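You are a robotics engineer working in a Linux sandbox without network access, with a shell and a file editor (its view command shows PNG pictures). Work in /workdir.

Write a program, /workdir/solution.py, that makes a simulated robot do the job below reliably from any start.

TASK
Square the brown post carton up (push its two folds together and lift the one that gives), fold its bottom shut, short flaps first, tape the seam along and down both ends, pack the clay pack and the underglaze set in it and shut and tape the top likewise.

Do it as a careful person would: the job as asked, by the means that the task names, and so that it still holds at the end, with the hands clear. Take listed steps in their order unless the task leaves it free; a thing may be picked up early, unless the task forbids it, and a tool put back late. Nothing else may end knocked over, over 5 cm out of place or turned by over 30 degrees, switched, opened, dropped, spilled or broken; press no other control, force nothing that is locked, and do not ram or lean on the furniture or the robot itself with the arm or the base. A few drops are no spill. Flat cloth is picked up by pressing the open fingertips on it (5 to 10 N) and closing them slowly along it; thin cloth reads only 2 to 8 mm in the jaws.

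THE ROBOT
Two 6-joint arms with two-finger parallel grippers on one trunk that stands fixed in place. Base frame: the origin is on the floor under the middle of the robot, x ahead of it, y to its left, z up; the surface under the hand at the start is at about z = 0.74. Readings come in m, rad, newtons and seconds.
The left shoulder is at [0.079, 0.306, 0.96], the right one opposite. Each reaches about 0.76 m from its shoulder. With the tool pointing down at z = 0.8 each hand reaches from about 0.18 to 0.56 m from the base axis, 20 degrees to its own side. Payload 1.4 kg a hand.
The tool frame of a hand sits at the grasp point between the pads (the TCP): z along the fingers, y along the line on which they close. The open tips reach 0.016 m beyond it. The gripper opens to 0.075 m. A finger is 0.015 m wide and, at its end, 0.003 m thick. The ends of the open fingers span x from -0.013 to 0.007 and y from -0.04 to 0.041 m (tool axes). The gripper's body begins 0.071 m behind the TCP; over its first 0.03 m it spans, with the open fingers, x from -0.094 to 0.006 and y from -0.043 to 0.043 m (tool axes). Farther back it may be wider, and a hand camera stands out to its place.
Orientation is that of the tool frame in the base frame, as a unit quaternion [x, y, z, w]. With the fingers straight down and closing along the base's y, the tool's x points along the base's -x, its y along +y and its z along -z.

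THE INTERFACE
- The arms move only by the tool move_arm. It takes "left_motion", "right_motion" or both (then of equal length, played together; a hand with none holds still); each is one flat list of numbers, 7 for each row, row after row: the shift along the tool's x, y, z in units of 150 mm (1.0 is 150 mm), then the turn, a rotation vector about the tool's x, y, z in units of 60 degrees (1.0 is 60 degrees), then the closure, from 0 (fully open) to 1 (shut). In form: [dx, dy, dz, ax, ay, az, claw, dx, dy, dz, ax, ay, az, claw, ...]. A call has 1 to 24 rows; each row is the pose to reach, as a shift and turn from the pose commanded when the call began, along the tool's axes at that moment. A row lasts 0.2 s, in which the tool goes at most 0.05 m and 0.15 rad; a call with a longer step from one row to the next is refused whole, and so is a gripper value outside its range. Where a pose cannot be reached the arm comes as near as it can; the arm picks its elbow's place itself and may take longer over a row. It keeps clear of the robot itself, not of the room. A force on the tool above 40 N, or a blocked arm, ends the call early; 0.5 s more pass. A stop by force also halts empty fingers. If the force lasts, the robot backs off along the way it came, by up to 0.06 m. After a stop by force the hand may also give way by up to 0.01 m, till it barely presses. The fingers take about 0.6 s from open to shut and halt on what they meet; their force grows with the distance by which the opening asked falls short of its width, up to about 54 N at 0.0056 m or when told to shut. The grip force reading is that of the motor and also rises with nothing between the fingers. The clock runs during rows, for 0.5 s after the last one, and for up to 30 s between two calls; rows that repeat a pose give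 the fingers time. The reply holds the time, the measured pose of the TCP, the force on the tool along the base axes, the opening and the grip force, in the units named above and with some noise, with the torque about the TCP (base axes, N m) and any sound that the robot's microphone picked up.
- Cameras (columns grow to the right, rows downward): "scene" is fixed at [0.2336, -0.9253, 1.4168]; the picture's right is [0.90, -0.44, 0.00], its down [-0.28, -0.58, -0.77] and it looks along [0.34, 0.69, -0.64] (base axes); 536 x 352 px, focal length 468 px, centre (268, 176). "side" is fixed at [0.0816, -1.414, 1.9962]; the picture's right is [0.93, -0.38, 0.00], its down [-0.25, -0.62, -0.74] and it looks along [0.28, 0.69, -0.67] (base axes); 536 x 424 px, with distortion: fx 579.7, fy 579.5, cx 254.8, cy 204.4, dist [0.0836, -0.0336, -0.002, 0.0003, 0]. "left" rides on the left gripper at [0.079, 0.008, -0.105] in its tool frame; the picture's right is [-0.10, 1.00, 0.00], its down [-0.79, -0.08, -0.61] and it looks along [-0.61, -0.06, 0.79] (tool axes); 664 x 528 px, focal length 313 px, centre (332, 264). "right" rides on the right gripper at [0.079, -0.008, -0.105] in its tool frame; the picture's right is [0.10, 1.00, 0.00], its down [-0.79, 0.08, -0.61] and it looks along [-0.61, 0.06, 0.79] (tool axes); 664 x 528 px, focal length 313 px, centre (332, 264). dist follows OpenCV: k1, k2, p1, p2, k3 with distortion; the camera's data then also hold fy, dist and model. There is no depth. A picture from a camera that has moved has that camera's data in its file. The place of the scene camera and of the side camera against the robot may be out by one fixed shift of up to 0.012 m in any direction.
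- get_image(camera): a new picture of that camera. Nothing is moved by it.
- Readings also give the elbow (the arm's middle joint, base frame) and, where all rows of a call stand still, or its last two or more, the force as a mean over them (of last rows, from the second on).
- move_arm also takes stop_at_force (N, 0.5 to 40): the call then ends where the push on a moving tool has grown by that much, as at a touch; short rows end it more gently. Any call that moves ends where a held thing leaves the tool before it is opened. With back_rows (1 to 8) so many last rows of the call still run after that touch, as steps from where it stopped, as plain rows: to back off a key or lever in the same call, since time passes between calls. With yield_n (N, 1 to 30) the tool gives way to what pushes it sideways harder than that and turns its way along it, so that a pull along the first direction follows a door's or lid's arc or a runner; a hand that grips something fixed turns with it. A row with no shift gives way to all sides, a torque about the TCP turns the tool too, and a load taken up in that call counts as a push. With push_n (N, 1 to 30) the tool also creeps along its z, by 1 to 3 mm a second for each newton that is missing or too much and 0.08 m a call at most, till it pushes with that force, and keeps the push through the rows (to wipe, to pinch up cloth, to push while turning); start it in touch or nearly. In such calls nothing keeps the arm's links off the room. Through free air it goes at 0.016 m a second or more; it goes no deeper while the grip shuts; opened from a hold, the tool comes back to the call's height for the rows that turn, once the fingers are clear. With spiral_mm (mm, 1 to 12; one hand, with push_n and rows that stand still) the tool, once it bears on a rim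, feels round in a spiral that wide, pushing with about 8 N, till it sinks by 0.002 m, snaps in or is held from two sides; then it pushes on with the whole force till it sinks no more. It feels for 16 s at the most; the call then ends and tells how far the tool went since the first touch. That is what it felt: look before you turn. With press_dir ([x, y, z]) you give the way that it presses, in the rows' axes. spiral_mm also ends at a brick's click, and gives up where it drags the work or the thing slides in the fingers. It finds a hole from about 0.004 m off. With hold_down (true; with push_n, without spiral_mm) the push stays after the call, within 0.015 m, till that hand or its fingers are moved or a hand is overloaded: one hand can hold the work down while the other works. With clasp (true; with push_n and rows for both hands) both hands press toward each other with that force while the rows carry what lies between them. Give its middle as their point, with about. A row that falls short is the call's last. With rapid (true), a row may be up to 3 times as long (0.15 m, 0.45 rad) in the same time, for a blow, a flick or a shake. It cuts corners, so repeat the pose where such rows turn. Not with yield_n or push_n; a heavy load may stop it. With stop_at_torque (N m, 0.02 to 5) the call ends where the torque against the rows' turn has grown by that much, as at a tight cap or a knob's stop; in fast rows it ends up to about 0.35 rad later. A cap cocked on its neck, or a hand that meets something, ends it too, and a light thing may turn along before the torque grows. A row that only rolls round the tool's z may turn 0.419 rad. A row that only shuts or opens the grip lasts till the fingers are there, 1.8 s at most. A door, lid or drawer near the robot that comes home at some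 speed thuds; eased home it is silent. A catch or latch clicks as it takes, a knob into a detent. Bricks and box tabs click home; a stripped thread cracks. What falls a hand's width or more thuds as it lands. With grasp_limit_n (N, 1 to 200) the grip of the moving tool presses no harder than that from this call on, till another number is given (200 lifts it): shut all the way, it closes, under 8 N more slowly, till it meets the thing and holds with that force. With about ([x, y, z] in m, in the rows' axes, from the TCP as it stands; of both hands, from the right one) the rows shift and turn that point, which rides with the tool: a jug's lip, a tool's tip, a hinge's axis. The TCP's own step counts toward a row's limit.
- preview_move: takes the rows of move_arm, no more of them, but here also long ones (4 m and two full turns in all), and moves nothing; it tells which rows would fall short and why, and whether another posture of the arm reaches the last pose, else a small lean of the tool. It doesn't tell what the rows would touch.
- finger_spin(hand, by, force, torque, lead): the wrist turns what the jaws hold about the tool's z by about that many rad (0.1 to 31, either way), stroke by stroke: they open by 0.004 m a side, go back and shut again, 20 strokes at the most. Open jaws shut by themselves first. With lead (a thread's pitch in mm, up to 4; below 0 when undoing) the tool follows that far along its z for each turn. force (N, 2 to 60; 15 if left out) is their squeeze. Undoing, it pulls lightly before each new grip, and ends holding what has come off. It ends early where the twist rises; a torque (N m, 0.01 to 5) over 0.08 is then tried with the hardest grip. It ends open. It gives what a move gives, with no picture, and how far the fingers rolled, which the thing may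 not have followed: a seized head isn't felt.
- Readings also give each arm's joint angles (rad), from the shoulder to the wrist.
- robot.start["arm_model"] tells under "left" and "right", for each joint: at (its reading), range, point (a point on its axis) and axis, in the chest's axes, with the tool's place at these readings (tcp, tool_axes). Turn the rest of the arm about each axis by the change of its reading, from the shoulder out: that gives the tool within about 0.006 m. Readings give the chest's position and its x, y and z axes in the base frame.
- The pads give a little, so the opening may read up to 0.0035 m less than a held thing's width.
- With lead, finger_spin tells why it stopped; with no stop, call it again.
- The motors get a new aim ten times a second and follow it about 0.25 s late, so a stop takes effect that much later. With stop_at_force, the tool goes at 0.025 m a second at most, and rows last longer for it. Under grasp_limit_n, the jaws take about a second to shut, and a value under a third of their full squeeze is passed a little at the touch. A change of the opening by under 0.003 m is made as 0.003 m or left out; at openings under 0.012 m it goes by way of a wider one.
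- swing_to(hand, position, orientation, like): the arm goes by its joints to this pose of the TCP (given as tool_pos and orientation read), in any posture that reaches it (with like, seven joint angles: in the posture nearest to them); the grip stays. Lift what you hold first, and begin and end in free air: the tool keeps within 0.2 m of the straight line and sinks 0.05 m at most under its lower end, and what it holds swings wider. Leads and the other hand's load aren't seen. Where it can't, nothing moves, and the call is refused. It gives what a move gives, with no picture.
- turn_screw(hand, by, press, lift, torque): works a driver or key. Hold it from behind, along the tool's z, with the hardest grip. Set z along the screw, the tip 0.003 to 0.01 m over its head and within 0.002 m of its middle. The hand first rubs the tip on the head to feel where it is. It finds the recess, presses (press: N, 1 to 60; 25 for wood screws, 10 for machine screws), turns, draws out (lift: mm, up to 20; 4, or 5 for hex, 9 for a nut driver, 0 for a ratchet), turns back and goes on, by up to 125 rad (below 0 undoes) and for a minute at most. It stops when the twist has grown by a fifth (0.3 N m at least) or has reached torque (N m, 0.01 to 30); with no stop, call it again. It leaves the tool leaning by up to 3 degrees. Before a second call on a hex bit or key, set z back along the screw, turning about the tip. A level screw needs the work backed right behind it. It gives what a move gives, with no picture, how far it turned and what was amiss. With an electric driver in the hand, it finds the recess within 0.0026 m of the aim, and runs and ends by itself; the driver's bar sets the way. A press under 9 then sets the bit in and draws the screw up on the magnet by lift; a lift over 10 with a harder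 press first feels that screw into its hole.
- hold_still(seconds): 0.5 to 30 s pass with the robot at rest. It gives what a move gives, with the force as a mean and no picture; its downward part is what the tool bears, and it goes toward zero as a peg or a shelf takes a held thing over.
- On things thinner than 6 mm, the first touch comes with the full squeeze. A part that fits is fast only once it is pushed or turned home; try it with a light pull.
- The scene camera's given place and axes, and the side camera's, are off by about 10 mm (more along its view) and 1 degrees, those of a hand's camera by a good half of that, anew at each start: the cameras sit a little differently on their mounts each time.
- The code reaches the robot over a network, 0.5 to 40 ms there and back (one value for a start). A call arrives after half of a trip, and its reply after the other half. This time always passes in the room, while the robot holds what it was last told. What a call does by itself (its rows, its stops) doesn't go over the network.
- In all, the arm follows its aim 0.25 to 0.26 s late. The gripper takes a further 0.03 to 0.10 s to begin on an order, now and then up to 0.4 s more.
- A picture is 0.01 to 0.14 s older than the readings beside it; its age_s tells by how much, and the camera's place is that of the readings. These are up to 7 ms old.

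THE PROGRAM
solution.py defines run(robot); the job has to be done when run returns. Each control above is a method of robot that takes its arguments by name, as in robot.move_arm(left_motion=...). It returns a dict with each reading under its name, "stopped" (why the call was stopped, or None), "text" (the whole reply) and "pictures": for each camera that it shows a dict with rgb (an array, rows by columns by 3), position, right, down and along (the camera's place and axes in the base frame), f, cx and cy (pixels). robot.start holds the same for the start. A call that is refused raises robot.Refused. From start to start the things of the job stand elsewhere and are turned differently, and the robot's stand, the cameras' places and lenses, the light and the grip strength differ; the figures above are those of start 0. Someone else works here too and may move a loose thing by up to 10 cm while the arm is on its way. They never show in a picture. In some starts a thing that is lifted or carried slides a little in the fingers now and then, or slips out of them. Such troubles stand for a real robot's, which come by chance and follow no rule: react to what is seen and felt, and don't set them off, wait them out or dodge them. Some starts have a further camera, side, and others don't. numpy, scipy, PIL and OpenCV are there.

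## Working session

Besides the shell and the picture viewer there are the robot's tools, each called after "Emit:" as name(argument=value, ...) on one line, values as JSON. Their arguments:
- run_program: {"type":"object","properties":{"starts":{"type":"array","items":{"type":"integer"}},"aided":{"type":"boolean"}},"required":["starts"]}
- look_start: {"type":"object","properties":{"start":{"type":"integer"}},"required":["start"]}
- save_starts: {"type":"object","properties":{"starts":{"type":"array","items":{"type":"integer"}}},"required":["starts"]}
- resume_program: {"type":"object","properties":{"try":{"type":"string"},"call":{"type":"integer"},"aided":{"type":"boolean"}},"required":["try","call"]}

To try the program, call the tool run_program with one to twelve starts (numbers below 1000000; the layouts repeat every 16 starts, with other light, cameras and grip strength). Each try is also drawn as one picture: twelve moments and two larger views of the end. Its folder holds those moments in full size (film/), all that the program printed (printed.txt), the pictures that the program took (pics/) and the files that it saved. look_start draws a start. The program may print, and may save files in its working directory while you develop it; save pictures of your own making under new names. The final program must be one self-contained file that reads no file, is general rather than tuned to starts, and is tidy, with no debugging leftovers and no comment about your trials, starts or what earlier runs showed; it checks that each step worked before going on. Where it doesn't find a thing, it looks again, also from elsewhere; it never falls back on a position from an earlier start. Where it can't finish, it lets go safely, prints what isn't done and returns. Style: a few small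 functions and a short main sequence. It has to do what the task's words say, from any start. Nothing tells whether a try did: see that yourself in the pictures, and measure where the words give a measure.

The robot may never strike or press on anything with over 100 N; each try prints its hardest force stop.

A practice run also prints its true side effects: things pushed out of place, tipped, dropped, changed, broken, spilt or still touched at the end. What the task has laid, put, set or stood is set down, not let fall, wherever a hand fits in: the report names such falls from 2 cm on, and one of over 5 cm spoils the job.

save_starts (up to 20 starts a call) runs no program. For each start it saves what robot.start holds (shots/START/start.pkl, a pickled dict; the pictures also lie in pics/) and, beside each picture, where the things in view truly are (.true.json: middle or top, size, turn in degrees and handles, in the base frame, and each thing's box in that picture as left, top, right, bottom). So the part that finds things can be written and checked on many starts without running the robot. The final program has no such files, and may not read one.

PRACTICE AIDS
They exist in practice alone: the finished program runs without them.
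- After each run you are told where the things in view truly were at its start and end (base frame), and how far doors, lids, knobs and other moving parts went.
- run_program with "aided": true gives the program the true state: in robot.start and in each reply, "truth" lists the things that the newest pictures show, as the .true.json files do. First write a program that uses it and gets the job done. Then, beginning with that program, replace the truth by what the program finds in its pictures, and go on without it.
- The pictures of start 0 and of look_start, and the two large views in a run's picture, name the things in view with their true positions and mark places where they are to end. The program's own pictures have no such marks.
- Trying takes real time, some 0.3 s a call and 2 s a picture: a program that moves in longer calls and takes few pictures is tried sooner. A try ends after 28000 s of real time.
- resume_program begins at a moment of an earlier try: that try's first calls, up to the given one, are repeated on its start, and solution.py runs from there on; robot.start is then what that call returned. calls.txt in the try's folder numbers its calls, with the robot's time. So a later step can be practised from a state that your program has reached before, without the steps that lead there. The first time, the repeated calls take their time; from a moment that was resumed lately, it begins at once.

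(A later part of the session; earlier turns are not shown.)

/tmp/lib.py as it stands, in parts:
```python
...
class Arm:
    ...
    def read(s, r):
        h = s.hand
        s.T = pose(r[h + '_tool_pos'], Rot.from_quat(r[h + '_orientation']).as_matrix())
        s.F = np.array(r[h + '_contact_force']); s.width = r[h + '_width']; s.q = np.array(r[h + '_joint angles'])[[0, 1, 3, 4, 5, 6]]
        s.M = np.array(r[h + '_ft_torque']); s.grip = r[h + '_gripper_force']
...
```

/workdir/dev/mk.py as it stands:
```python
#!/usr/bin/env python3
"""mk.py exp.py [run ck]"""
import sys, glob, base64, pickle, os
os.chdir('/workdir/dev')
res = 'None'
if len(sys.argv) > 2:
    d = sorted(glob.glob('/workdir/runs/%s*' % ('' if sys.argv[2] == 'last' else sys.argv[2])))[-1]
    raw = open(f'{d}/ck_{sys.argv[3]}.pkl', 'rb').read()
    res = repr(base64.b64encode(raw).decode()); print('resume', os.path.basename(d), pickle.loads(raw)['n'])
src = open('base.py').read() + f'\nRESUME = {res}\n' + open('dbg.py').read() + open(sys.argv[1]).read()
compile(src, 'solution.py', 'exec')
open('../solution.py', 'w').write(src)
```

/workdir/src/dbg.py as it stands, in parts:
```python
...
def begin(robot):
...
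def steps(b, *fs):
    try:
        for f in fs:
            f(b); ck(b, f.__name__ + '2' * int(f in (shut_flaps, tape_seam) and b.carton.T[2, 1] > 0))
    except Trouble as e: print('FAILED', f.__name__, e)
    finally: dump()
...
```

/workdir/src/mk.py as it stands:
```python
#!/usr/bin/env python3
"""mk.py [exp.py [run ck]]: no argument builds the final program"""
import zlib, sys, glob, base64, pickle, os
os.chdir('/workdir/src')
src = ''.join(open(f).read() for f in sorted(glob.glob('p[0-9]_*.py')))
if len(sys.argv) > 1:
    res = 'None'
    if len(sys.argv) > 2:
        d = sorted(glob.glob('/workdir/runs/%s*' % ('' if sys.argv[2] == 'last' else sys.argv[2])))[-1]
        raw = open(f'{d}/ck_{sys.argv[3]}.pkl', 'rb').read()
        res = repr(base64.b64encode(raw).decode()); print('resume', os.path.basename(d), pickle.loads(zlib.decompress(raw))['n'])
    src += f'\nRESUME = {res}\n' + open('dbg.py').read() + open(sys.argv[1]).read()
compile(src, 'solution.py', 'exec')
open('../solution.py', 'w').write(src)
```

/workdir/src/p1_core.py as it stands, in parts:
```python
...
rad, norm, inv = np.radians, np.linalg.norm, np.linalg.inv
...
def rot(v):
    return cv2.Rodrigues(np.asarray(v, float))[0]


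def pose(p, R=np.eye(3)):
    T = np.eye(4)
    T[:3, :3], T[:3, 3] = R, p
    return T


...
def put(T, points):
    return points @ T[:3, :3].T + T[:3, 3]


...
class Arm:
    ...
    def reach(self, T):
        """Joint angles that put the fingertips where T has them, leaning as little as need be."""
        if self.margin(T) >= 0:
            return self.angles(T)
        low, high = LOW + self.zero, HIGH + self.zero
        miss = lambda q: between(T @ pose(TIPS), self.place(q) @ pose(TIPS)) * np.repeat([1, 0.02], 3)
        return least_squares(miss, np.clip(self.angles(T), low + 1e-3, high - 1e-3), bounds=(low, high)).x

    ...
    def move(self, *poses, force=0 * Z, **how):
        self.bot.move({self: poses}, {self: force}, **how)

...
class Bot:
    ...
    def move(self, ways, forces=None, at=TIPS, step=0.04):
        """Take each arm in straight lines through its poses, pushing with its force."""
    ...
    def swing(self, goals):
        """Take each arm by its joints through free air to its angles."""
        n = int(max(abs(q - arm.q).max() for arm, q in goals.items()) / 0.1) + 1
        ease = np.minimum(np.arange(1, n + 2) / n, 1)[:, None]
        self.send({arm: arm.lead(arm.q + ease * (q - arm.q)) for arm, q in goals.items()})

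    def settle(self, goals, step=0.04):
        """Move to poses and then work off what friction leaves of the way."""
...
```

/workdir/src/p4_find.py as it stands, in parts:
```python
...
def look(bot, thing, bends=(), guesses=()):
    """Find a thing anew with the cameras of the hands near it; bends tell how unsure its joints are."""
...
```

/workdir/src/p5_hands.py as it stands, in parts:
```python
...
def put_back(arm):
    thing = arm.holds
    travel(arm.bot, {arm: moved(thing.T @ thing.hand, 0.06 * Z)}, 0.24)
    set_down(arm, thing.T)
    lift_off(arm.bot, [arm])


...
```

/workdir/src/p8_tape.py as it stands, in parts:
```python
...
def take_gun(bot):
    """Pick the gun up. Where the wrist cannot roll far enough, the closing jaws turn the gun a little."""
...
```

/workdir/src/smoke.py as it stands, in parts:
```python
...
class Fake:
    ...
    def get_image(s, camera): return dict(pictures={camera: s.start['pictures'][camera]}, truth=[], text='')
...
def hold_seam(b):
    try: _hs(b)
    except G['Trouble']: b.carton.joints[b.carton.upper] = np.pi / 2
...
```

Emit:
resume_program(try="055_start4", call=579, aided=true)

```text
start 4: the program ran to its end; ended at 1260 s after 277 calls; force stops 0; side effects: none; picture: runs/056_start4/film.png
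truly, at the start (base frame, m): brown post carton middle [0.503, -0.067, 0.742], turned -91.0 degrees; clay pack middle [0.441, 0.291, 0.757], turned -136.0 degrees; brown post carton inside top [0.459, -0.066, 0.818], turned -91.0 degrees; underglaze set middle [0.432, 0.163, 0.758], turned 16.0 degrees; red tape gun middle [0.511, -0.511, 0.769], turned 27.0 degrees; brown post carton left bottom flap middle [0.419, -0.03, 0.748], turned to 0.0 degrees (shut 90.0, open 0.0); brown post carton front bottom flap middle [0.415, -0.065, 0.742], turned to 0.0 degrees (shut 90.0, open 0.0); brown post carton left wall middle [0.504, -0.032, 0.748], turned to 2.0 degrees (shut 90.0, open 0.0); brown post carton right bottom flap middle [0.414, -0.25, 0.744], turned to -0.0 degrees (shut 90.0, open 0.0); brown post carton back bottom flap middle [0.411, -0.215, 0.751], turned to 0.0 degrees (shut 90.0, open 0.0); brown post carton right wall middle [0.499, -0.252, 0.744], turned to 2.0 degrees (shut 90.0, open 0.0); brown post carton left top flap middle [0.589, -0.034, 0.748], turned to 0.0 degrees (shut 90.0, open 0.0); brown post carton back wall middle [0.5, -0.217, 0.751], turned to 178.0 degrees (shut 90.0, open 0.0); brown post carton front top flap middle [0.592, -0.069, 0.742], turned to 0.0 degrees (shut 90.0, open 0.0); cloths class drawer middle [0.434, -0.892, 1.005], slid to 0.0 (shut 0.0, open 0.176); kidneys class drawer middle [0.434, -0.892, 0.897], slid to 0.0 (shut 0.0, open 0.176)
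truly, at the end (base frame, m): brown post carton middle [0.534, -0.028, 0.792], turned -97.0 degrees; clay pack middle [0.494, -0.013, 0.764], turned -97.0 degrees; underglaze set middle [0.429, -0.004, 0.765], turned 84.0 degrees; brown post carton right top flap middle [0.449, -0.092, 0.838], turned to 91.0 degrees (shut 90.0, open 0.0); brown post carton left top flap middle [0.466, 0.055, 0.839], turned to 90.6 degrees (shut 90.0, open 0.0); brown post carton right wall middle [0.444, -0.13, 0.792], turned to 90.2 degrees (shut 90.0, open 0.0); brown post carton left wall middle [0.471, 0.093, 0.792], turned to 90.2 degrees (shut 90.0, open 0.0); brown post carton back top flap middle [0.419, -0.013, 0.843], turned to 89.5 degrees (shut 90.0, open 0.0); brown post carton back wall middle [0.381, -0.009, 0.792], turned to 89.8 degrees (shut 90.0, open 0.0); brown post carton front top flap middle [0.496, -0.023, 0.843], turned to 90.4 degrees (shut 90.0, open 0.0); red tape gun middle [0.503, -0.52, 0.769], turned 29.0 degrees
truly, parts that move: brown post carton left bottom flap turns from 90 (shut) to 0 (open) degrees: 0 at the start, 0 to 89.9 on the way, 89.7 at the end; brown post carton front bottom flap turns from 90 (shut) to 0 (open) degrees: 0 at the start, 0 to 90.2 on the way, 90 at the end; brown post carton left wall turns from 90 (shut) to 0 (open) degrees: 2 at the start, 2 to 90.2 on the way, 90.2 at the end; brown post carton right bottom flap turns from 90 (shut) to 0 (open) degrees: -0 at the start, -0 to 89.9 on the way, 89.7 at the end; brown post carton back bottom flap turns from 90 (shut) to 0 (open) degrees: 0 at the start, 0 to 90.1 on the way, 90 at the end; brown post carton right wall turns from 90 (shut) to 0 (open) degrees: 2 at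 the start, 2 to 90.2 on the way, 90.2 at the end; brown post carton left top flap turns from 90 (shut) to 0 (open) degrees: 0 at the start, 0 to 136.3 on the way, 90.6 at the end; brown post carton back wall turns from 90 (shut) to 0 (open) degrees: 178 at the start, 89.8 to 178 on the way, 89.8 at the end
.0 
fit 691 carton 1 f0.93 s0.55 [441  21  54] y91 err [-3  5  1] y 90.0 [91 90 90 90 90 90 90 90 90]
    true bt=90 ft=90 lt=90 rt=90 lw=90 | [0.368, 0.015, 0.792] y90 t90 
CK strip10 691 t 1046
fit 708 carton 1 f0.94 s0.56 [448 -12  54] y171 err [0 5 1] y 170.0 [91 90 90 90 90 90 90 90 90]
    true bb=90 bt=90 ft=90 lt=90 rt=90 | [0.436, -0.092, 0.792] y170 t90 
fit 725 carton 1 f0.93 s0.63 [475 -13  54] y-122 err [-2  4  1] y -122.0 [91 90 90 90 90 90 90 90 90]
    true bb=90 bt=90 ft=90 lt=90 rt=90 lw=90 | [0.542, -0.058, 0.792] y-122 t90 
fit 742 carton 1 f0.93 s0.59 [459 -12  54] y-101 err [-2  4  1] y -102.0 [91 90 90 90 90 90 90 90 90]
    true bt=90 ft=90 lt=90 rt=90 lw=90 | [0.536, -0.031, 0.792] y-102 t90 
fit 759 carton 1 f0.93 s0.62 [457 -13  54] y-98 err [-2  5  1] y -99.0 [91 90 90 90 90 90 90 90 90]
    true bt=90 ft=90 lt=90 rt=90 lw=90 | [0.535, -0.029, 0.792] y-99 t90 
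fit 776 carton 1 f0.93 s0.59 [456 -13  54] y-98 err [-3  4  1] y -98.0 [91 90 90 90 90 90 90 90 90]
    true bt=90 ft=90 lt=90 rt=90 lw=90 | [0.535, -0.028, 0.792] y-98 t90 
fit 791 carton 1 f0.94 s0.59 [455 -15  54] y-96 err [-2  4  1] y -97.0 [91 90 90 90 90 90 90 90 90]
    true bt=90 ft=90 lt=90 rt=90 lw=90 | [0.533, -0.027, 0.792] y-97 t90 
held L [450  88 104] F[-2  5 19] R [ 280 -269  311] F[1 1 1]  bt=90 ft=90 lt=91 rt=91 lw=90 | [0.533, -0.027, 0.792] y-97 t90 
fit 806 tape g 1 f0.96 s0.72 [ 509 -513   29] y29 err [4 3 0] y 28.0 
NOTE 825 heard: rip
wall roller [119  -3 -66] F [-2. -6. -5.] gun err [-1.  9. -3.]  bt=90 ft=90 lt=91 rt=91 lw=90 | [0.534, -0.027, 0.792] y-97 t90 
NOTE 827 heard: snap, rip
up roller [119   8 -11] F [-2. -6. -6.] gun err [-0.  9. -3.]  bt=90 ft=90 lt=91 rt=91 lw=90 | [0.534, -0.027, 0.792] y-97 t90 
top roller [78  3  7] F [-2. -2. -4.] gun err [-2.  4. -3.]  bt=90 ft=90 lt=91 rt=91 lw=90 | [0.534, -0.028, 0.792] y-97 t90 
NOTE 832 heard: rip, rip, rip
mid roller [-46  -2   4] F [-3. -7. -2.] gun err [-3.  6. -6.]  bt=90 ft=90 lt=91 rt=91 lw=90 | [0.534, -0.028, 0.792] y-97 t90 
NOTE 834 heard: snap
torn roller [-22  12 133] F [ 2.  3. -2.] gun err [ 0.  3. -3.]  bt=90 ft=90 lt=91 rt=91 lw=90 | [0.534, -0.028, 0.792] y-97 t90 
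fit 853 tape g 1 f0.85 s0.67 [ 506 -513   29] y30 err [3 7 0] y 29.0 
fit 856 carton 1 f0.93 s0.53 [455 -13  54] y-95 err [-3  7  1] y -97.0 [91 90 90 90 90 90 90 90 90]
    true bt=90 ft=90 lt=91 rt=91 lw=90 | [0.534, -0.028, 0.792] y-97 t90 
CK strip11 856 t 1260
CK tape_seam2 856 t 1260
CK tidy_gun 856 t 1260
```

```bash
cd /workdir; head -28 runs/056_start4/printed.txt | cut -c1-220
```

```text
fit 584 carton 1 f0.95 s0.66 [442  18  54] y91 err [0 2 1] y 91.0 [90 90 90 90 90  0  0  0  0]
    true fb=90 lb=90 rb=90 lw=90 | [0.366, 0.015, 0.792] y91 t90 
inside 0.1971153846153846
inside 0.2144230769230769
[np.True_, np.True_]
CK fix 588 t 867
short 90 L [441  66 128] F[1 0 3] R [444 -26 129] F[-2 -2  3]  bb=90 fb=90 lb=90 rb=90 lt=66 rt=67 lw=90 | [0.366, 0.015, 0.792] y91 t90 
short in L [442  80  47] F[ 1 -2  2] R [449 -37  51] F[0 3 3]  bb=90 fb=90 lb=90 rb=90 lt=136 rt=142 lw=90 | [0.366, 0.015, 0.792] y91 t90 
fit 600 carton 1 f0.94 s0.66 [441  21  54] y91 err [-2  4  1] y 91.0 [90 90 90 90 90  0 90  0 86]
    true lt=82 rt=87 lw=90 | [0.366, 0.015, 0.792] y91 t90 
CK short 600 t 905
fit 625 carton 1 f0.94 s0.65 [443  20  54] y90 err [-2  4  1] y 90.0 [91 90 90 90 90 51 90 42 86]
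    true bt=39 ft=50 lt=87 rt=87 lw=90 | [0.368, 0.015, 0.792] y90 t90 
CK shut_flaps2 625 t 950
held L [437 113 106] F[-1  1 18] R [ 278 -228  309] F[1 0 2]  bt=90 ft=89 lt=90 rt=90 lw=90 | [0.368, 0.016, 0.792] y90 t90 
fit 638 tape g 1 f0.97 s0.68 [ 510 -512   29] y28 err [3 4 0] y 27.0 
NOTE 657 heard: rip
wall roller [119  -2 -65] F [-2. -6. -3.] gun err [-3.  8. -2.]  bt=90 ft=89 lt=90 rt=90 lw=90 | [0.368, 0.015, 0.792] y90 t90 
NOTE 659 heard: snap, rip
up roller [119   8 -11] F [-1. -5. -6.] gun err [-3.  9. -1.]  bt=90 ft=89 lt=90 rt=90 lw=90 | [0.368, 0.015, 0.792] y90 t90 
top roller [78  3  9] F [-1. -4. -5.] gun err [-2.  5. -2.]  bt=90 ft=89 lt=90 rt=90 lw=90 | [0.368, 0.015, 0.792] y90 t90 
NOTE 664 right hand out of reach, approached as far as the arm can: row 16 (row 16: the arm would meet the other arm; short by 0.007 m and 0.0 rad)
NOTE 664 heard: rip, rip, rip
taping: a hand could not get there
NOTE 668 heard: snap
fit 688 tape g 1 f0.88 s0.71 [ 507 -510   29] y30 err [2 6 0] y 28.0 
fit 691 carton 1 f0.93 s0.55 [441  21  54] y91 err [-3  5  1] y 90.0 [91 90 90 90 90 90 90 90 90]
    true bt=90 ft=90 lt=90 rt=90 lw=90 | [0.368, 0.015, 0.792] y90 t90 
```

View /workdir/runs/056_start4/film.png

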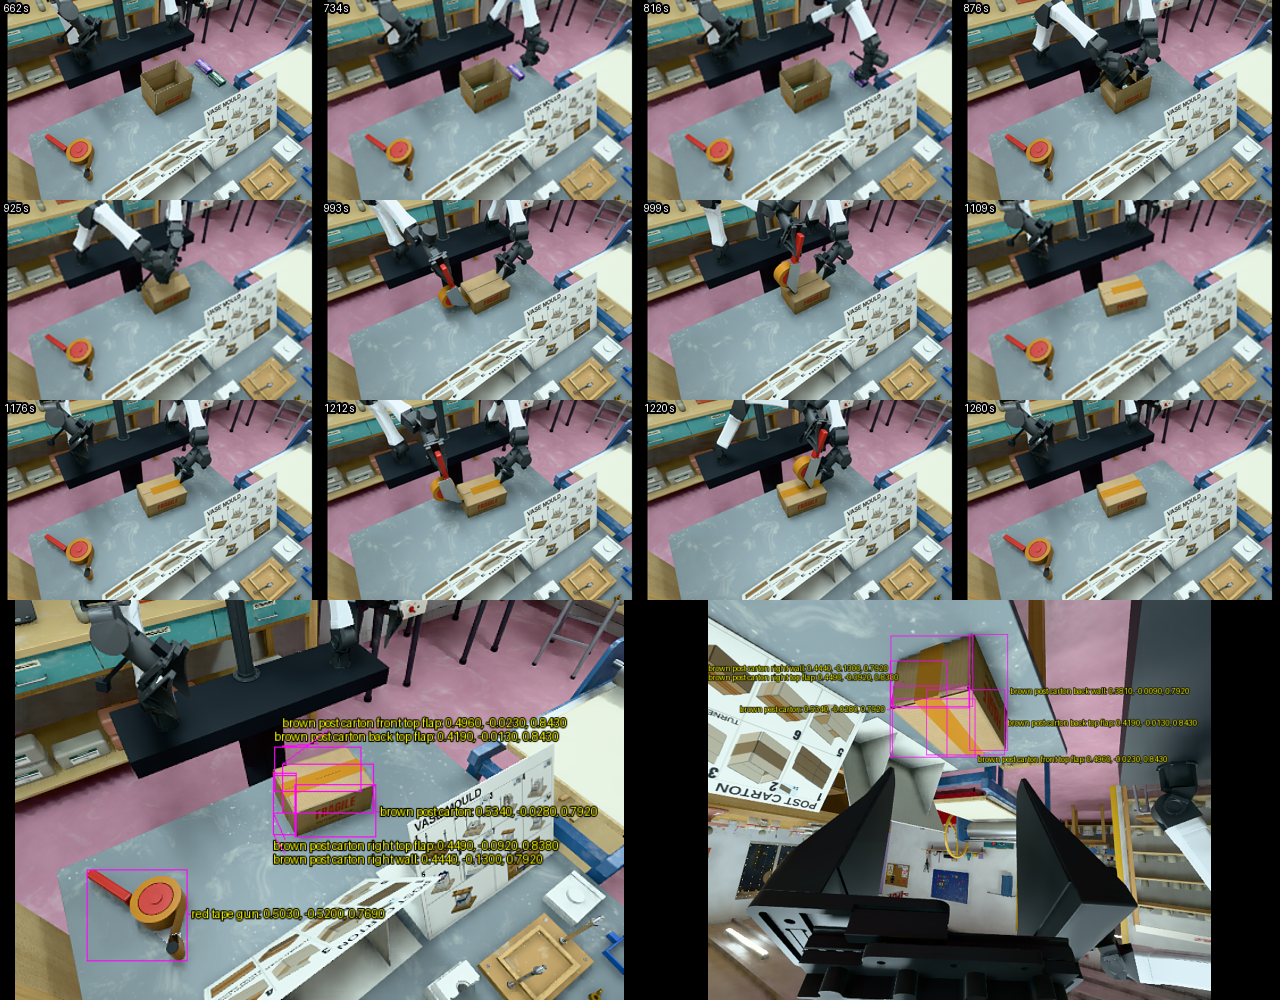

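```bash
cd /workdir; ls runs/056_start4/pics | grep png | tr '\n' ' '; python3 - <<'E'
import cv2,glob,numpy as np
d='/workdir/runs/056_start4/pics/'
R=sorted(glob.glob(d+'*right.png')); Lf=sorted(glob.glob(d+'*left.png')); S=sorted(glob.glob(d+'*scene.png'))
ims=[cv2.resize(cv2.imread(f)[0:220,200:460],None,fx=2.4,fy=2.4,interpolation=cv2.INTER_CUBIC) for f in (R[-1],Lf[-1])]
s=[cv2.resize(cv2.imread(f)[80:220,190:346],(624,560),interpolation=cv2.INTER_CUBIC) for f in (S[-5],S[-4])]
cv2.imwrite('/workdir/v/a.png',np.vstack([np.hstack(ims),np.hstack(s)]))
E
```

```text
635_right.png 640_left.png 641_right.png 643_left.png 645_left.png 650_scene.png 652_scene.png 656_left.png 657_right.png 682_left.png 683_right.png 691_scene.png 696_right.png 713_right.png 716_scene.png 718_scene.png 721_scene.png 746_right.png 748_left.png 749_right.png 766_left.png 767_right.png 783_left.png 784_right.png 801_left.png 802_right.png 818_left.png 819_right.png 835_left.png 836_right.png 850_left.png 851_right.png 862_scene.png 867_right.png 884_right.png 887_scene.png 889_scene.png 892_scene.png 894_scene.png 896_scene.png 914_right.png 916_left.png 917_right.png 
```

View /workdir/v/a.png

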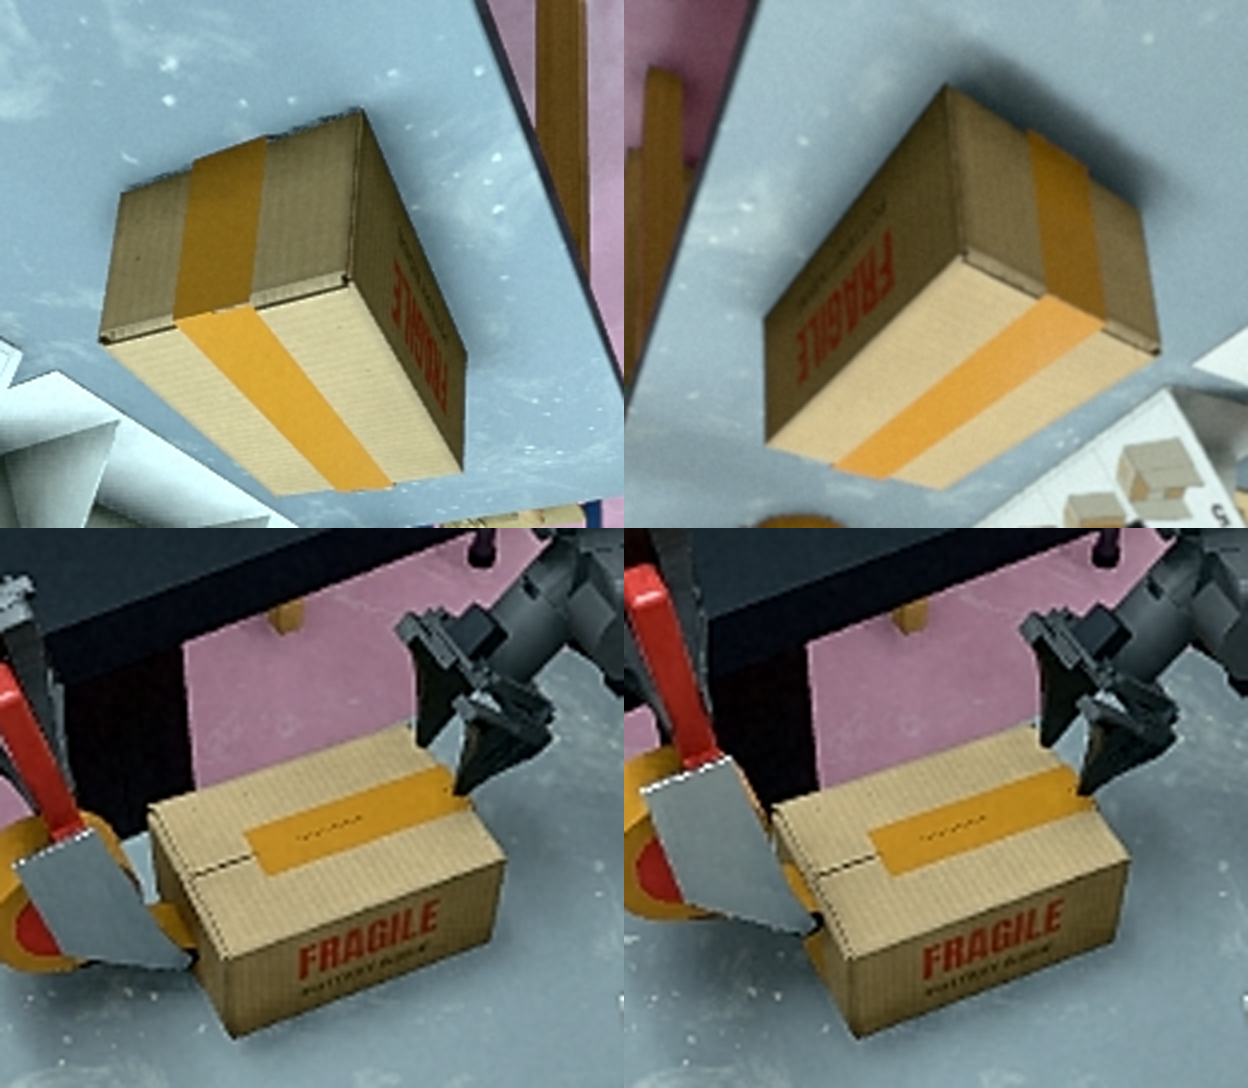

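```bash
cd /workdir/src; cat > x4.py <<'E'
def trial(bot):
    hold_seam(bot); take_gun(bot)
    arm, gun, F = bot.right, bot.gun, bot.carton.lid
    def roller(u, v, up, lean):
        R = rot(-rad(lean) * Y) @ np.column_stack([-Z, X, -Y])
        return F @ pose([u, v, up], R) @ pose(-gun.ROLLER) @ gun.hand
    def roll(push, *points):
        arm.move(*(roller(*p) for p in points), force=F[:3, :3] @ push, at=put(inv(gun.hand), gun.ROLLER), step=0.008)
        print(bot.robot.n, (put(inv(F) @ arm.T @ inv(gun.hand), gun.ROLLER) * 1000).round().astype(int))
    bot.swing({arm: arm.reach(roller(0.24, 0, 0.03, -10))})
    for v, z in (0.05, -0.065), (-0.05, -0.05), (0, -0.05):
        print('--', v, z)
        bot.settle({arm: roller(0.15, v, z, -10)})
        roll([0, 0, 0], (0.128, v, z, -10))
        roll([-5, 0, 0], (0.124, v, z, -10))
        bot.robot.get_image(camera='scene')
        for up in np.linspace(z, -0.02, 4)[1:]: roll([-4, 0, 1.5], (0.124, v, up, -7))
        roll([0, 0, 0], (0.23, v, -0.02, -7))
        bot.robot.get_image(camera='scene')
    put_back(arm); look(bot, bot.carton)
def run(robot):
    b = begin(robot); steps(b, trial)
E
python3 mk.py x4.py 056 shut_flaps2 && python3 smoke.py 2>&1 | tail -1
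```

```text
resume 056_start4 625
smoke ok 108
```

Emit:
resume_program(try="056_start4", call=625, aided=true)

```text
start 4: the program ran to its end; ended at 1044 s after 70 calls; force stops 0; side effects: none; picture: runs/057_start4/film.png
truly, at the start (base frame, m): brown post carton middle [0.503, -0.067, 0.742], turned -91.0 degrees; clay pack middle [0.441, 0.291, 0.757], turned -136.0 degrees; brown post carton inside top [0.459, -0.066, 0.818], turned -91.0 degrees; underglaze set middle [0.432, 0.163, 0.758], turned 16.0 degrees; red tape gun middle [0.511, -0.511, 0.769], turned 27.0 degrees; brown post carton left bottom flap middle [0.419, -0.03, 0.748], turned to 0.0 degrees (shut 90.0, open 0.0); brown post carton front bottom flap middle [0.415, -0.065, 0.742], turned to 0.0 degrees (shut 90.0, open 0.0); brown post carton left wall middle [0.504, -0.032, 0.748], turned to 2.0 degrees (shut 90.0, open 0.0); brown post carton right bottom flap middle [0.414, -0.25, 0.744], turned to -0.0 degrees (shut 90.0, open 0.0); brown post carton back bottom flap middle [0.411, -0.215, 0.751], turned to 0.0 degrees (shut 90.0, open 0.0); brown post carton right wall middle [0.499, -0.252, 0.744], turned to 2.0 degrees (shut 90.0, open 0.0); brown post carton left top flap middle [0.589, -0.034, 0.748], turned to 0.0 degrees (shut 90.0, open 0.0); brown post carton back wall middle [0.5, -0.217, 0.751], turned to 178.0 degrees (shut 90.0, open 0.0); brown post carton front top flap middle [0.592, -0.069, 0.742], turned to 0.0 degrees (shut 90.0, open 0.0); cloths class drawer middle [0.434, -0.892, 1.005], slid to 0.0 (shut 0.0, open 0.176); kidneys class drawer middle [0.434, -0.892, 0.897], slid to 0.0 (shut 0.0, open 0.176)
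truly, at the end (base frame, m): brown post carton middle [0.368, 0.015, 0.792], turned 90.0 degrees; brown post carton right top flap middle [0.446, 0.088, 0.841], turned to 87.4 degrees (shut 90.0, open 0.0); brown post carton left top flap middle [0.445, -0.059, 0.841], turned to 87.4 degrees (shut 90.0, open 0.0); brown post carton front top flap middle [0.399, 0.015, 0.866], turned to 53.0 degrees (shut 90.0, open 0.0); brown post carton right wall middle [0.446, 0.126, 0.792], turned to 90.2 degrees (shut 90.0, open 0.0); brown post carton left wall middle [0.444, -0.098, 0.792], turned to 90.2 degrees (shut 90.0, open 0.0); brown post carton back top flap middle [0.491, 0.014, 0.866], turned to 53.1 degrees (shut 90.0, open 0.0); brown post carton right bottom flap middle [0.446, 0.088, 0.745], turned to 89.7 degrees (shut 90.0, open 0.0); brown post carton back wall middle [0.522, 0.013, 0.792], turned to 89.8 degrees (shut 90.0, open 0.0)
truly, parts that move: brown post carton left bottom flap turns from 90 (shut) to 0 (open) degrees: 0 at the start, 0 to 0 on the way, 0 at the end; brown post carton front bottom flap turns from 90 (shut) to 0 (open) degrees: 0 at the start, 0 to 0 on the way, 0 at the end; brown post carton left wall turns from 90 (shut) to 0 (open) degrees: 2 at the start, 2 to 90.2 on the way, 90.2 at the end; brown post carton right bottom flap turns from 90 (shut) to 0 (open) degrees: -0 at the start, -0 to 89.9 on the way, 89.7 at the end; brown post carton back bottom flap turns from 90 (shut) to 0 (open) degrees: 0 at the start, 0 to 0 on the way, 0 at the end; brown post carton right wall turns from 90 (shut) to 0 (open) degrees: 2 at the start, 2 to 90.2 on the way, 90.2 at the end; brown post carton left top flap turns from 90 (shut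) to 0 (open) degrees: 0 at the start, 0 to 136.3 on the way, 87.4 at the end; brown post carton back wall turns from 90 (shut) to 0 (open) degrees: 178 at the start, 89.8 to 178 on the way, 89.8 at the end
held L [439 113 105] F[ 0  3 18] R [ 278 -228  309] F[1 0 1]  rb=90 bt=90 ft=90 lt=90 rt=90 lw=90 | [0.368, 0.015, 0.792] y90 t90 
fit 637 tape g 1 f0.97 s0.68 [ 510 -512   29] y28 err [3 4 0] y 27.0 
-- 0.05 -0.065
649 [129  45 -70]
650 [119  46 -66]
652 [120  59 -42]
653 [119  59 -26]
654 [119  60 -10]
655 [231  50 -20]
-- -0.05 -0.05
661 [127 -53 -52]
662 [118 -53 -51]
664 [119 -43 -33]
665 [119 -42 -21]
666 [119 -41 -11]
667 [230 -49 -20]
-- 0 -0.05
671 [129  -4 -56]
NOTE 672 heard: rip
672 [119  -3 -50]
674 [119   9 -32]
NOTE 675 heard: rip
675 [119   9 -21]
676 [119   9 -10]
NOTE 677 heard: snap
677 [229   0 -19]
fit 695 carton 1 f0.94 s0.43 [442  20  54] y91 err [-3  5  1] y 90.0 [91 90 90 90 90 90 90 90 90]
    true rb=90 bt=53 ft=53 lt=87 rt=87 lw=90 | [0.368, 0.015, 0.792] y90 t90 
CK trial 695 t 1044
```

```bash
cd /workdir/src; python3 - <<'E'
s=open('x4.py').read()
a=s.index("    for v, z in"); b=s.index("    put_back")
s=s[:a]+'''    for zs in [-0.068, -0.07, -0.066, -0.062, -0.058, -0.054, -0.05, -0.046, -0.04], [-0.045, -0.05, -0.055, -0.06, -0.065, -0.07, -0.075, -0.06, -0.05]:
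        v, z = 0, zs[0]
        print('--')
        bot.settle({arm: roller(0.15, v, z, -10)})
        roll([0, 0, 0], (0.128, v, z, -10))
        roll([-5, 0, 0], (0.124, v, z, -10))
        for up in zs[1:]: roll([-4, 0, 0], (0.124, v, up, -10))
        roll([0, 0, 0], (0.23, v, -0.02, -7))
'''+s[s.index("def run"):]
open('x4.py','w').write(s)
E
python3 mk.py x4.py 056 shut_flaps2 && python3 smoke.py 2>&1 | tail -1
```

```text
resume 056_start4 625
smoke ok 86
```

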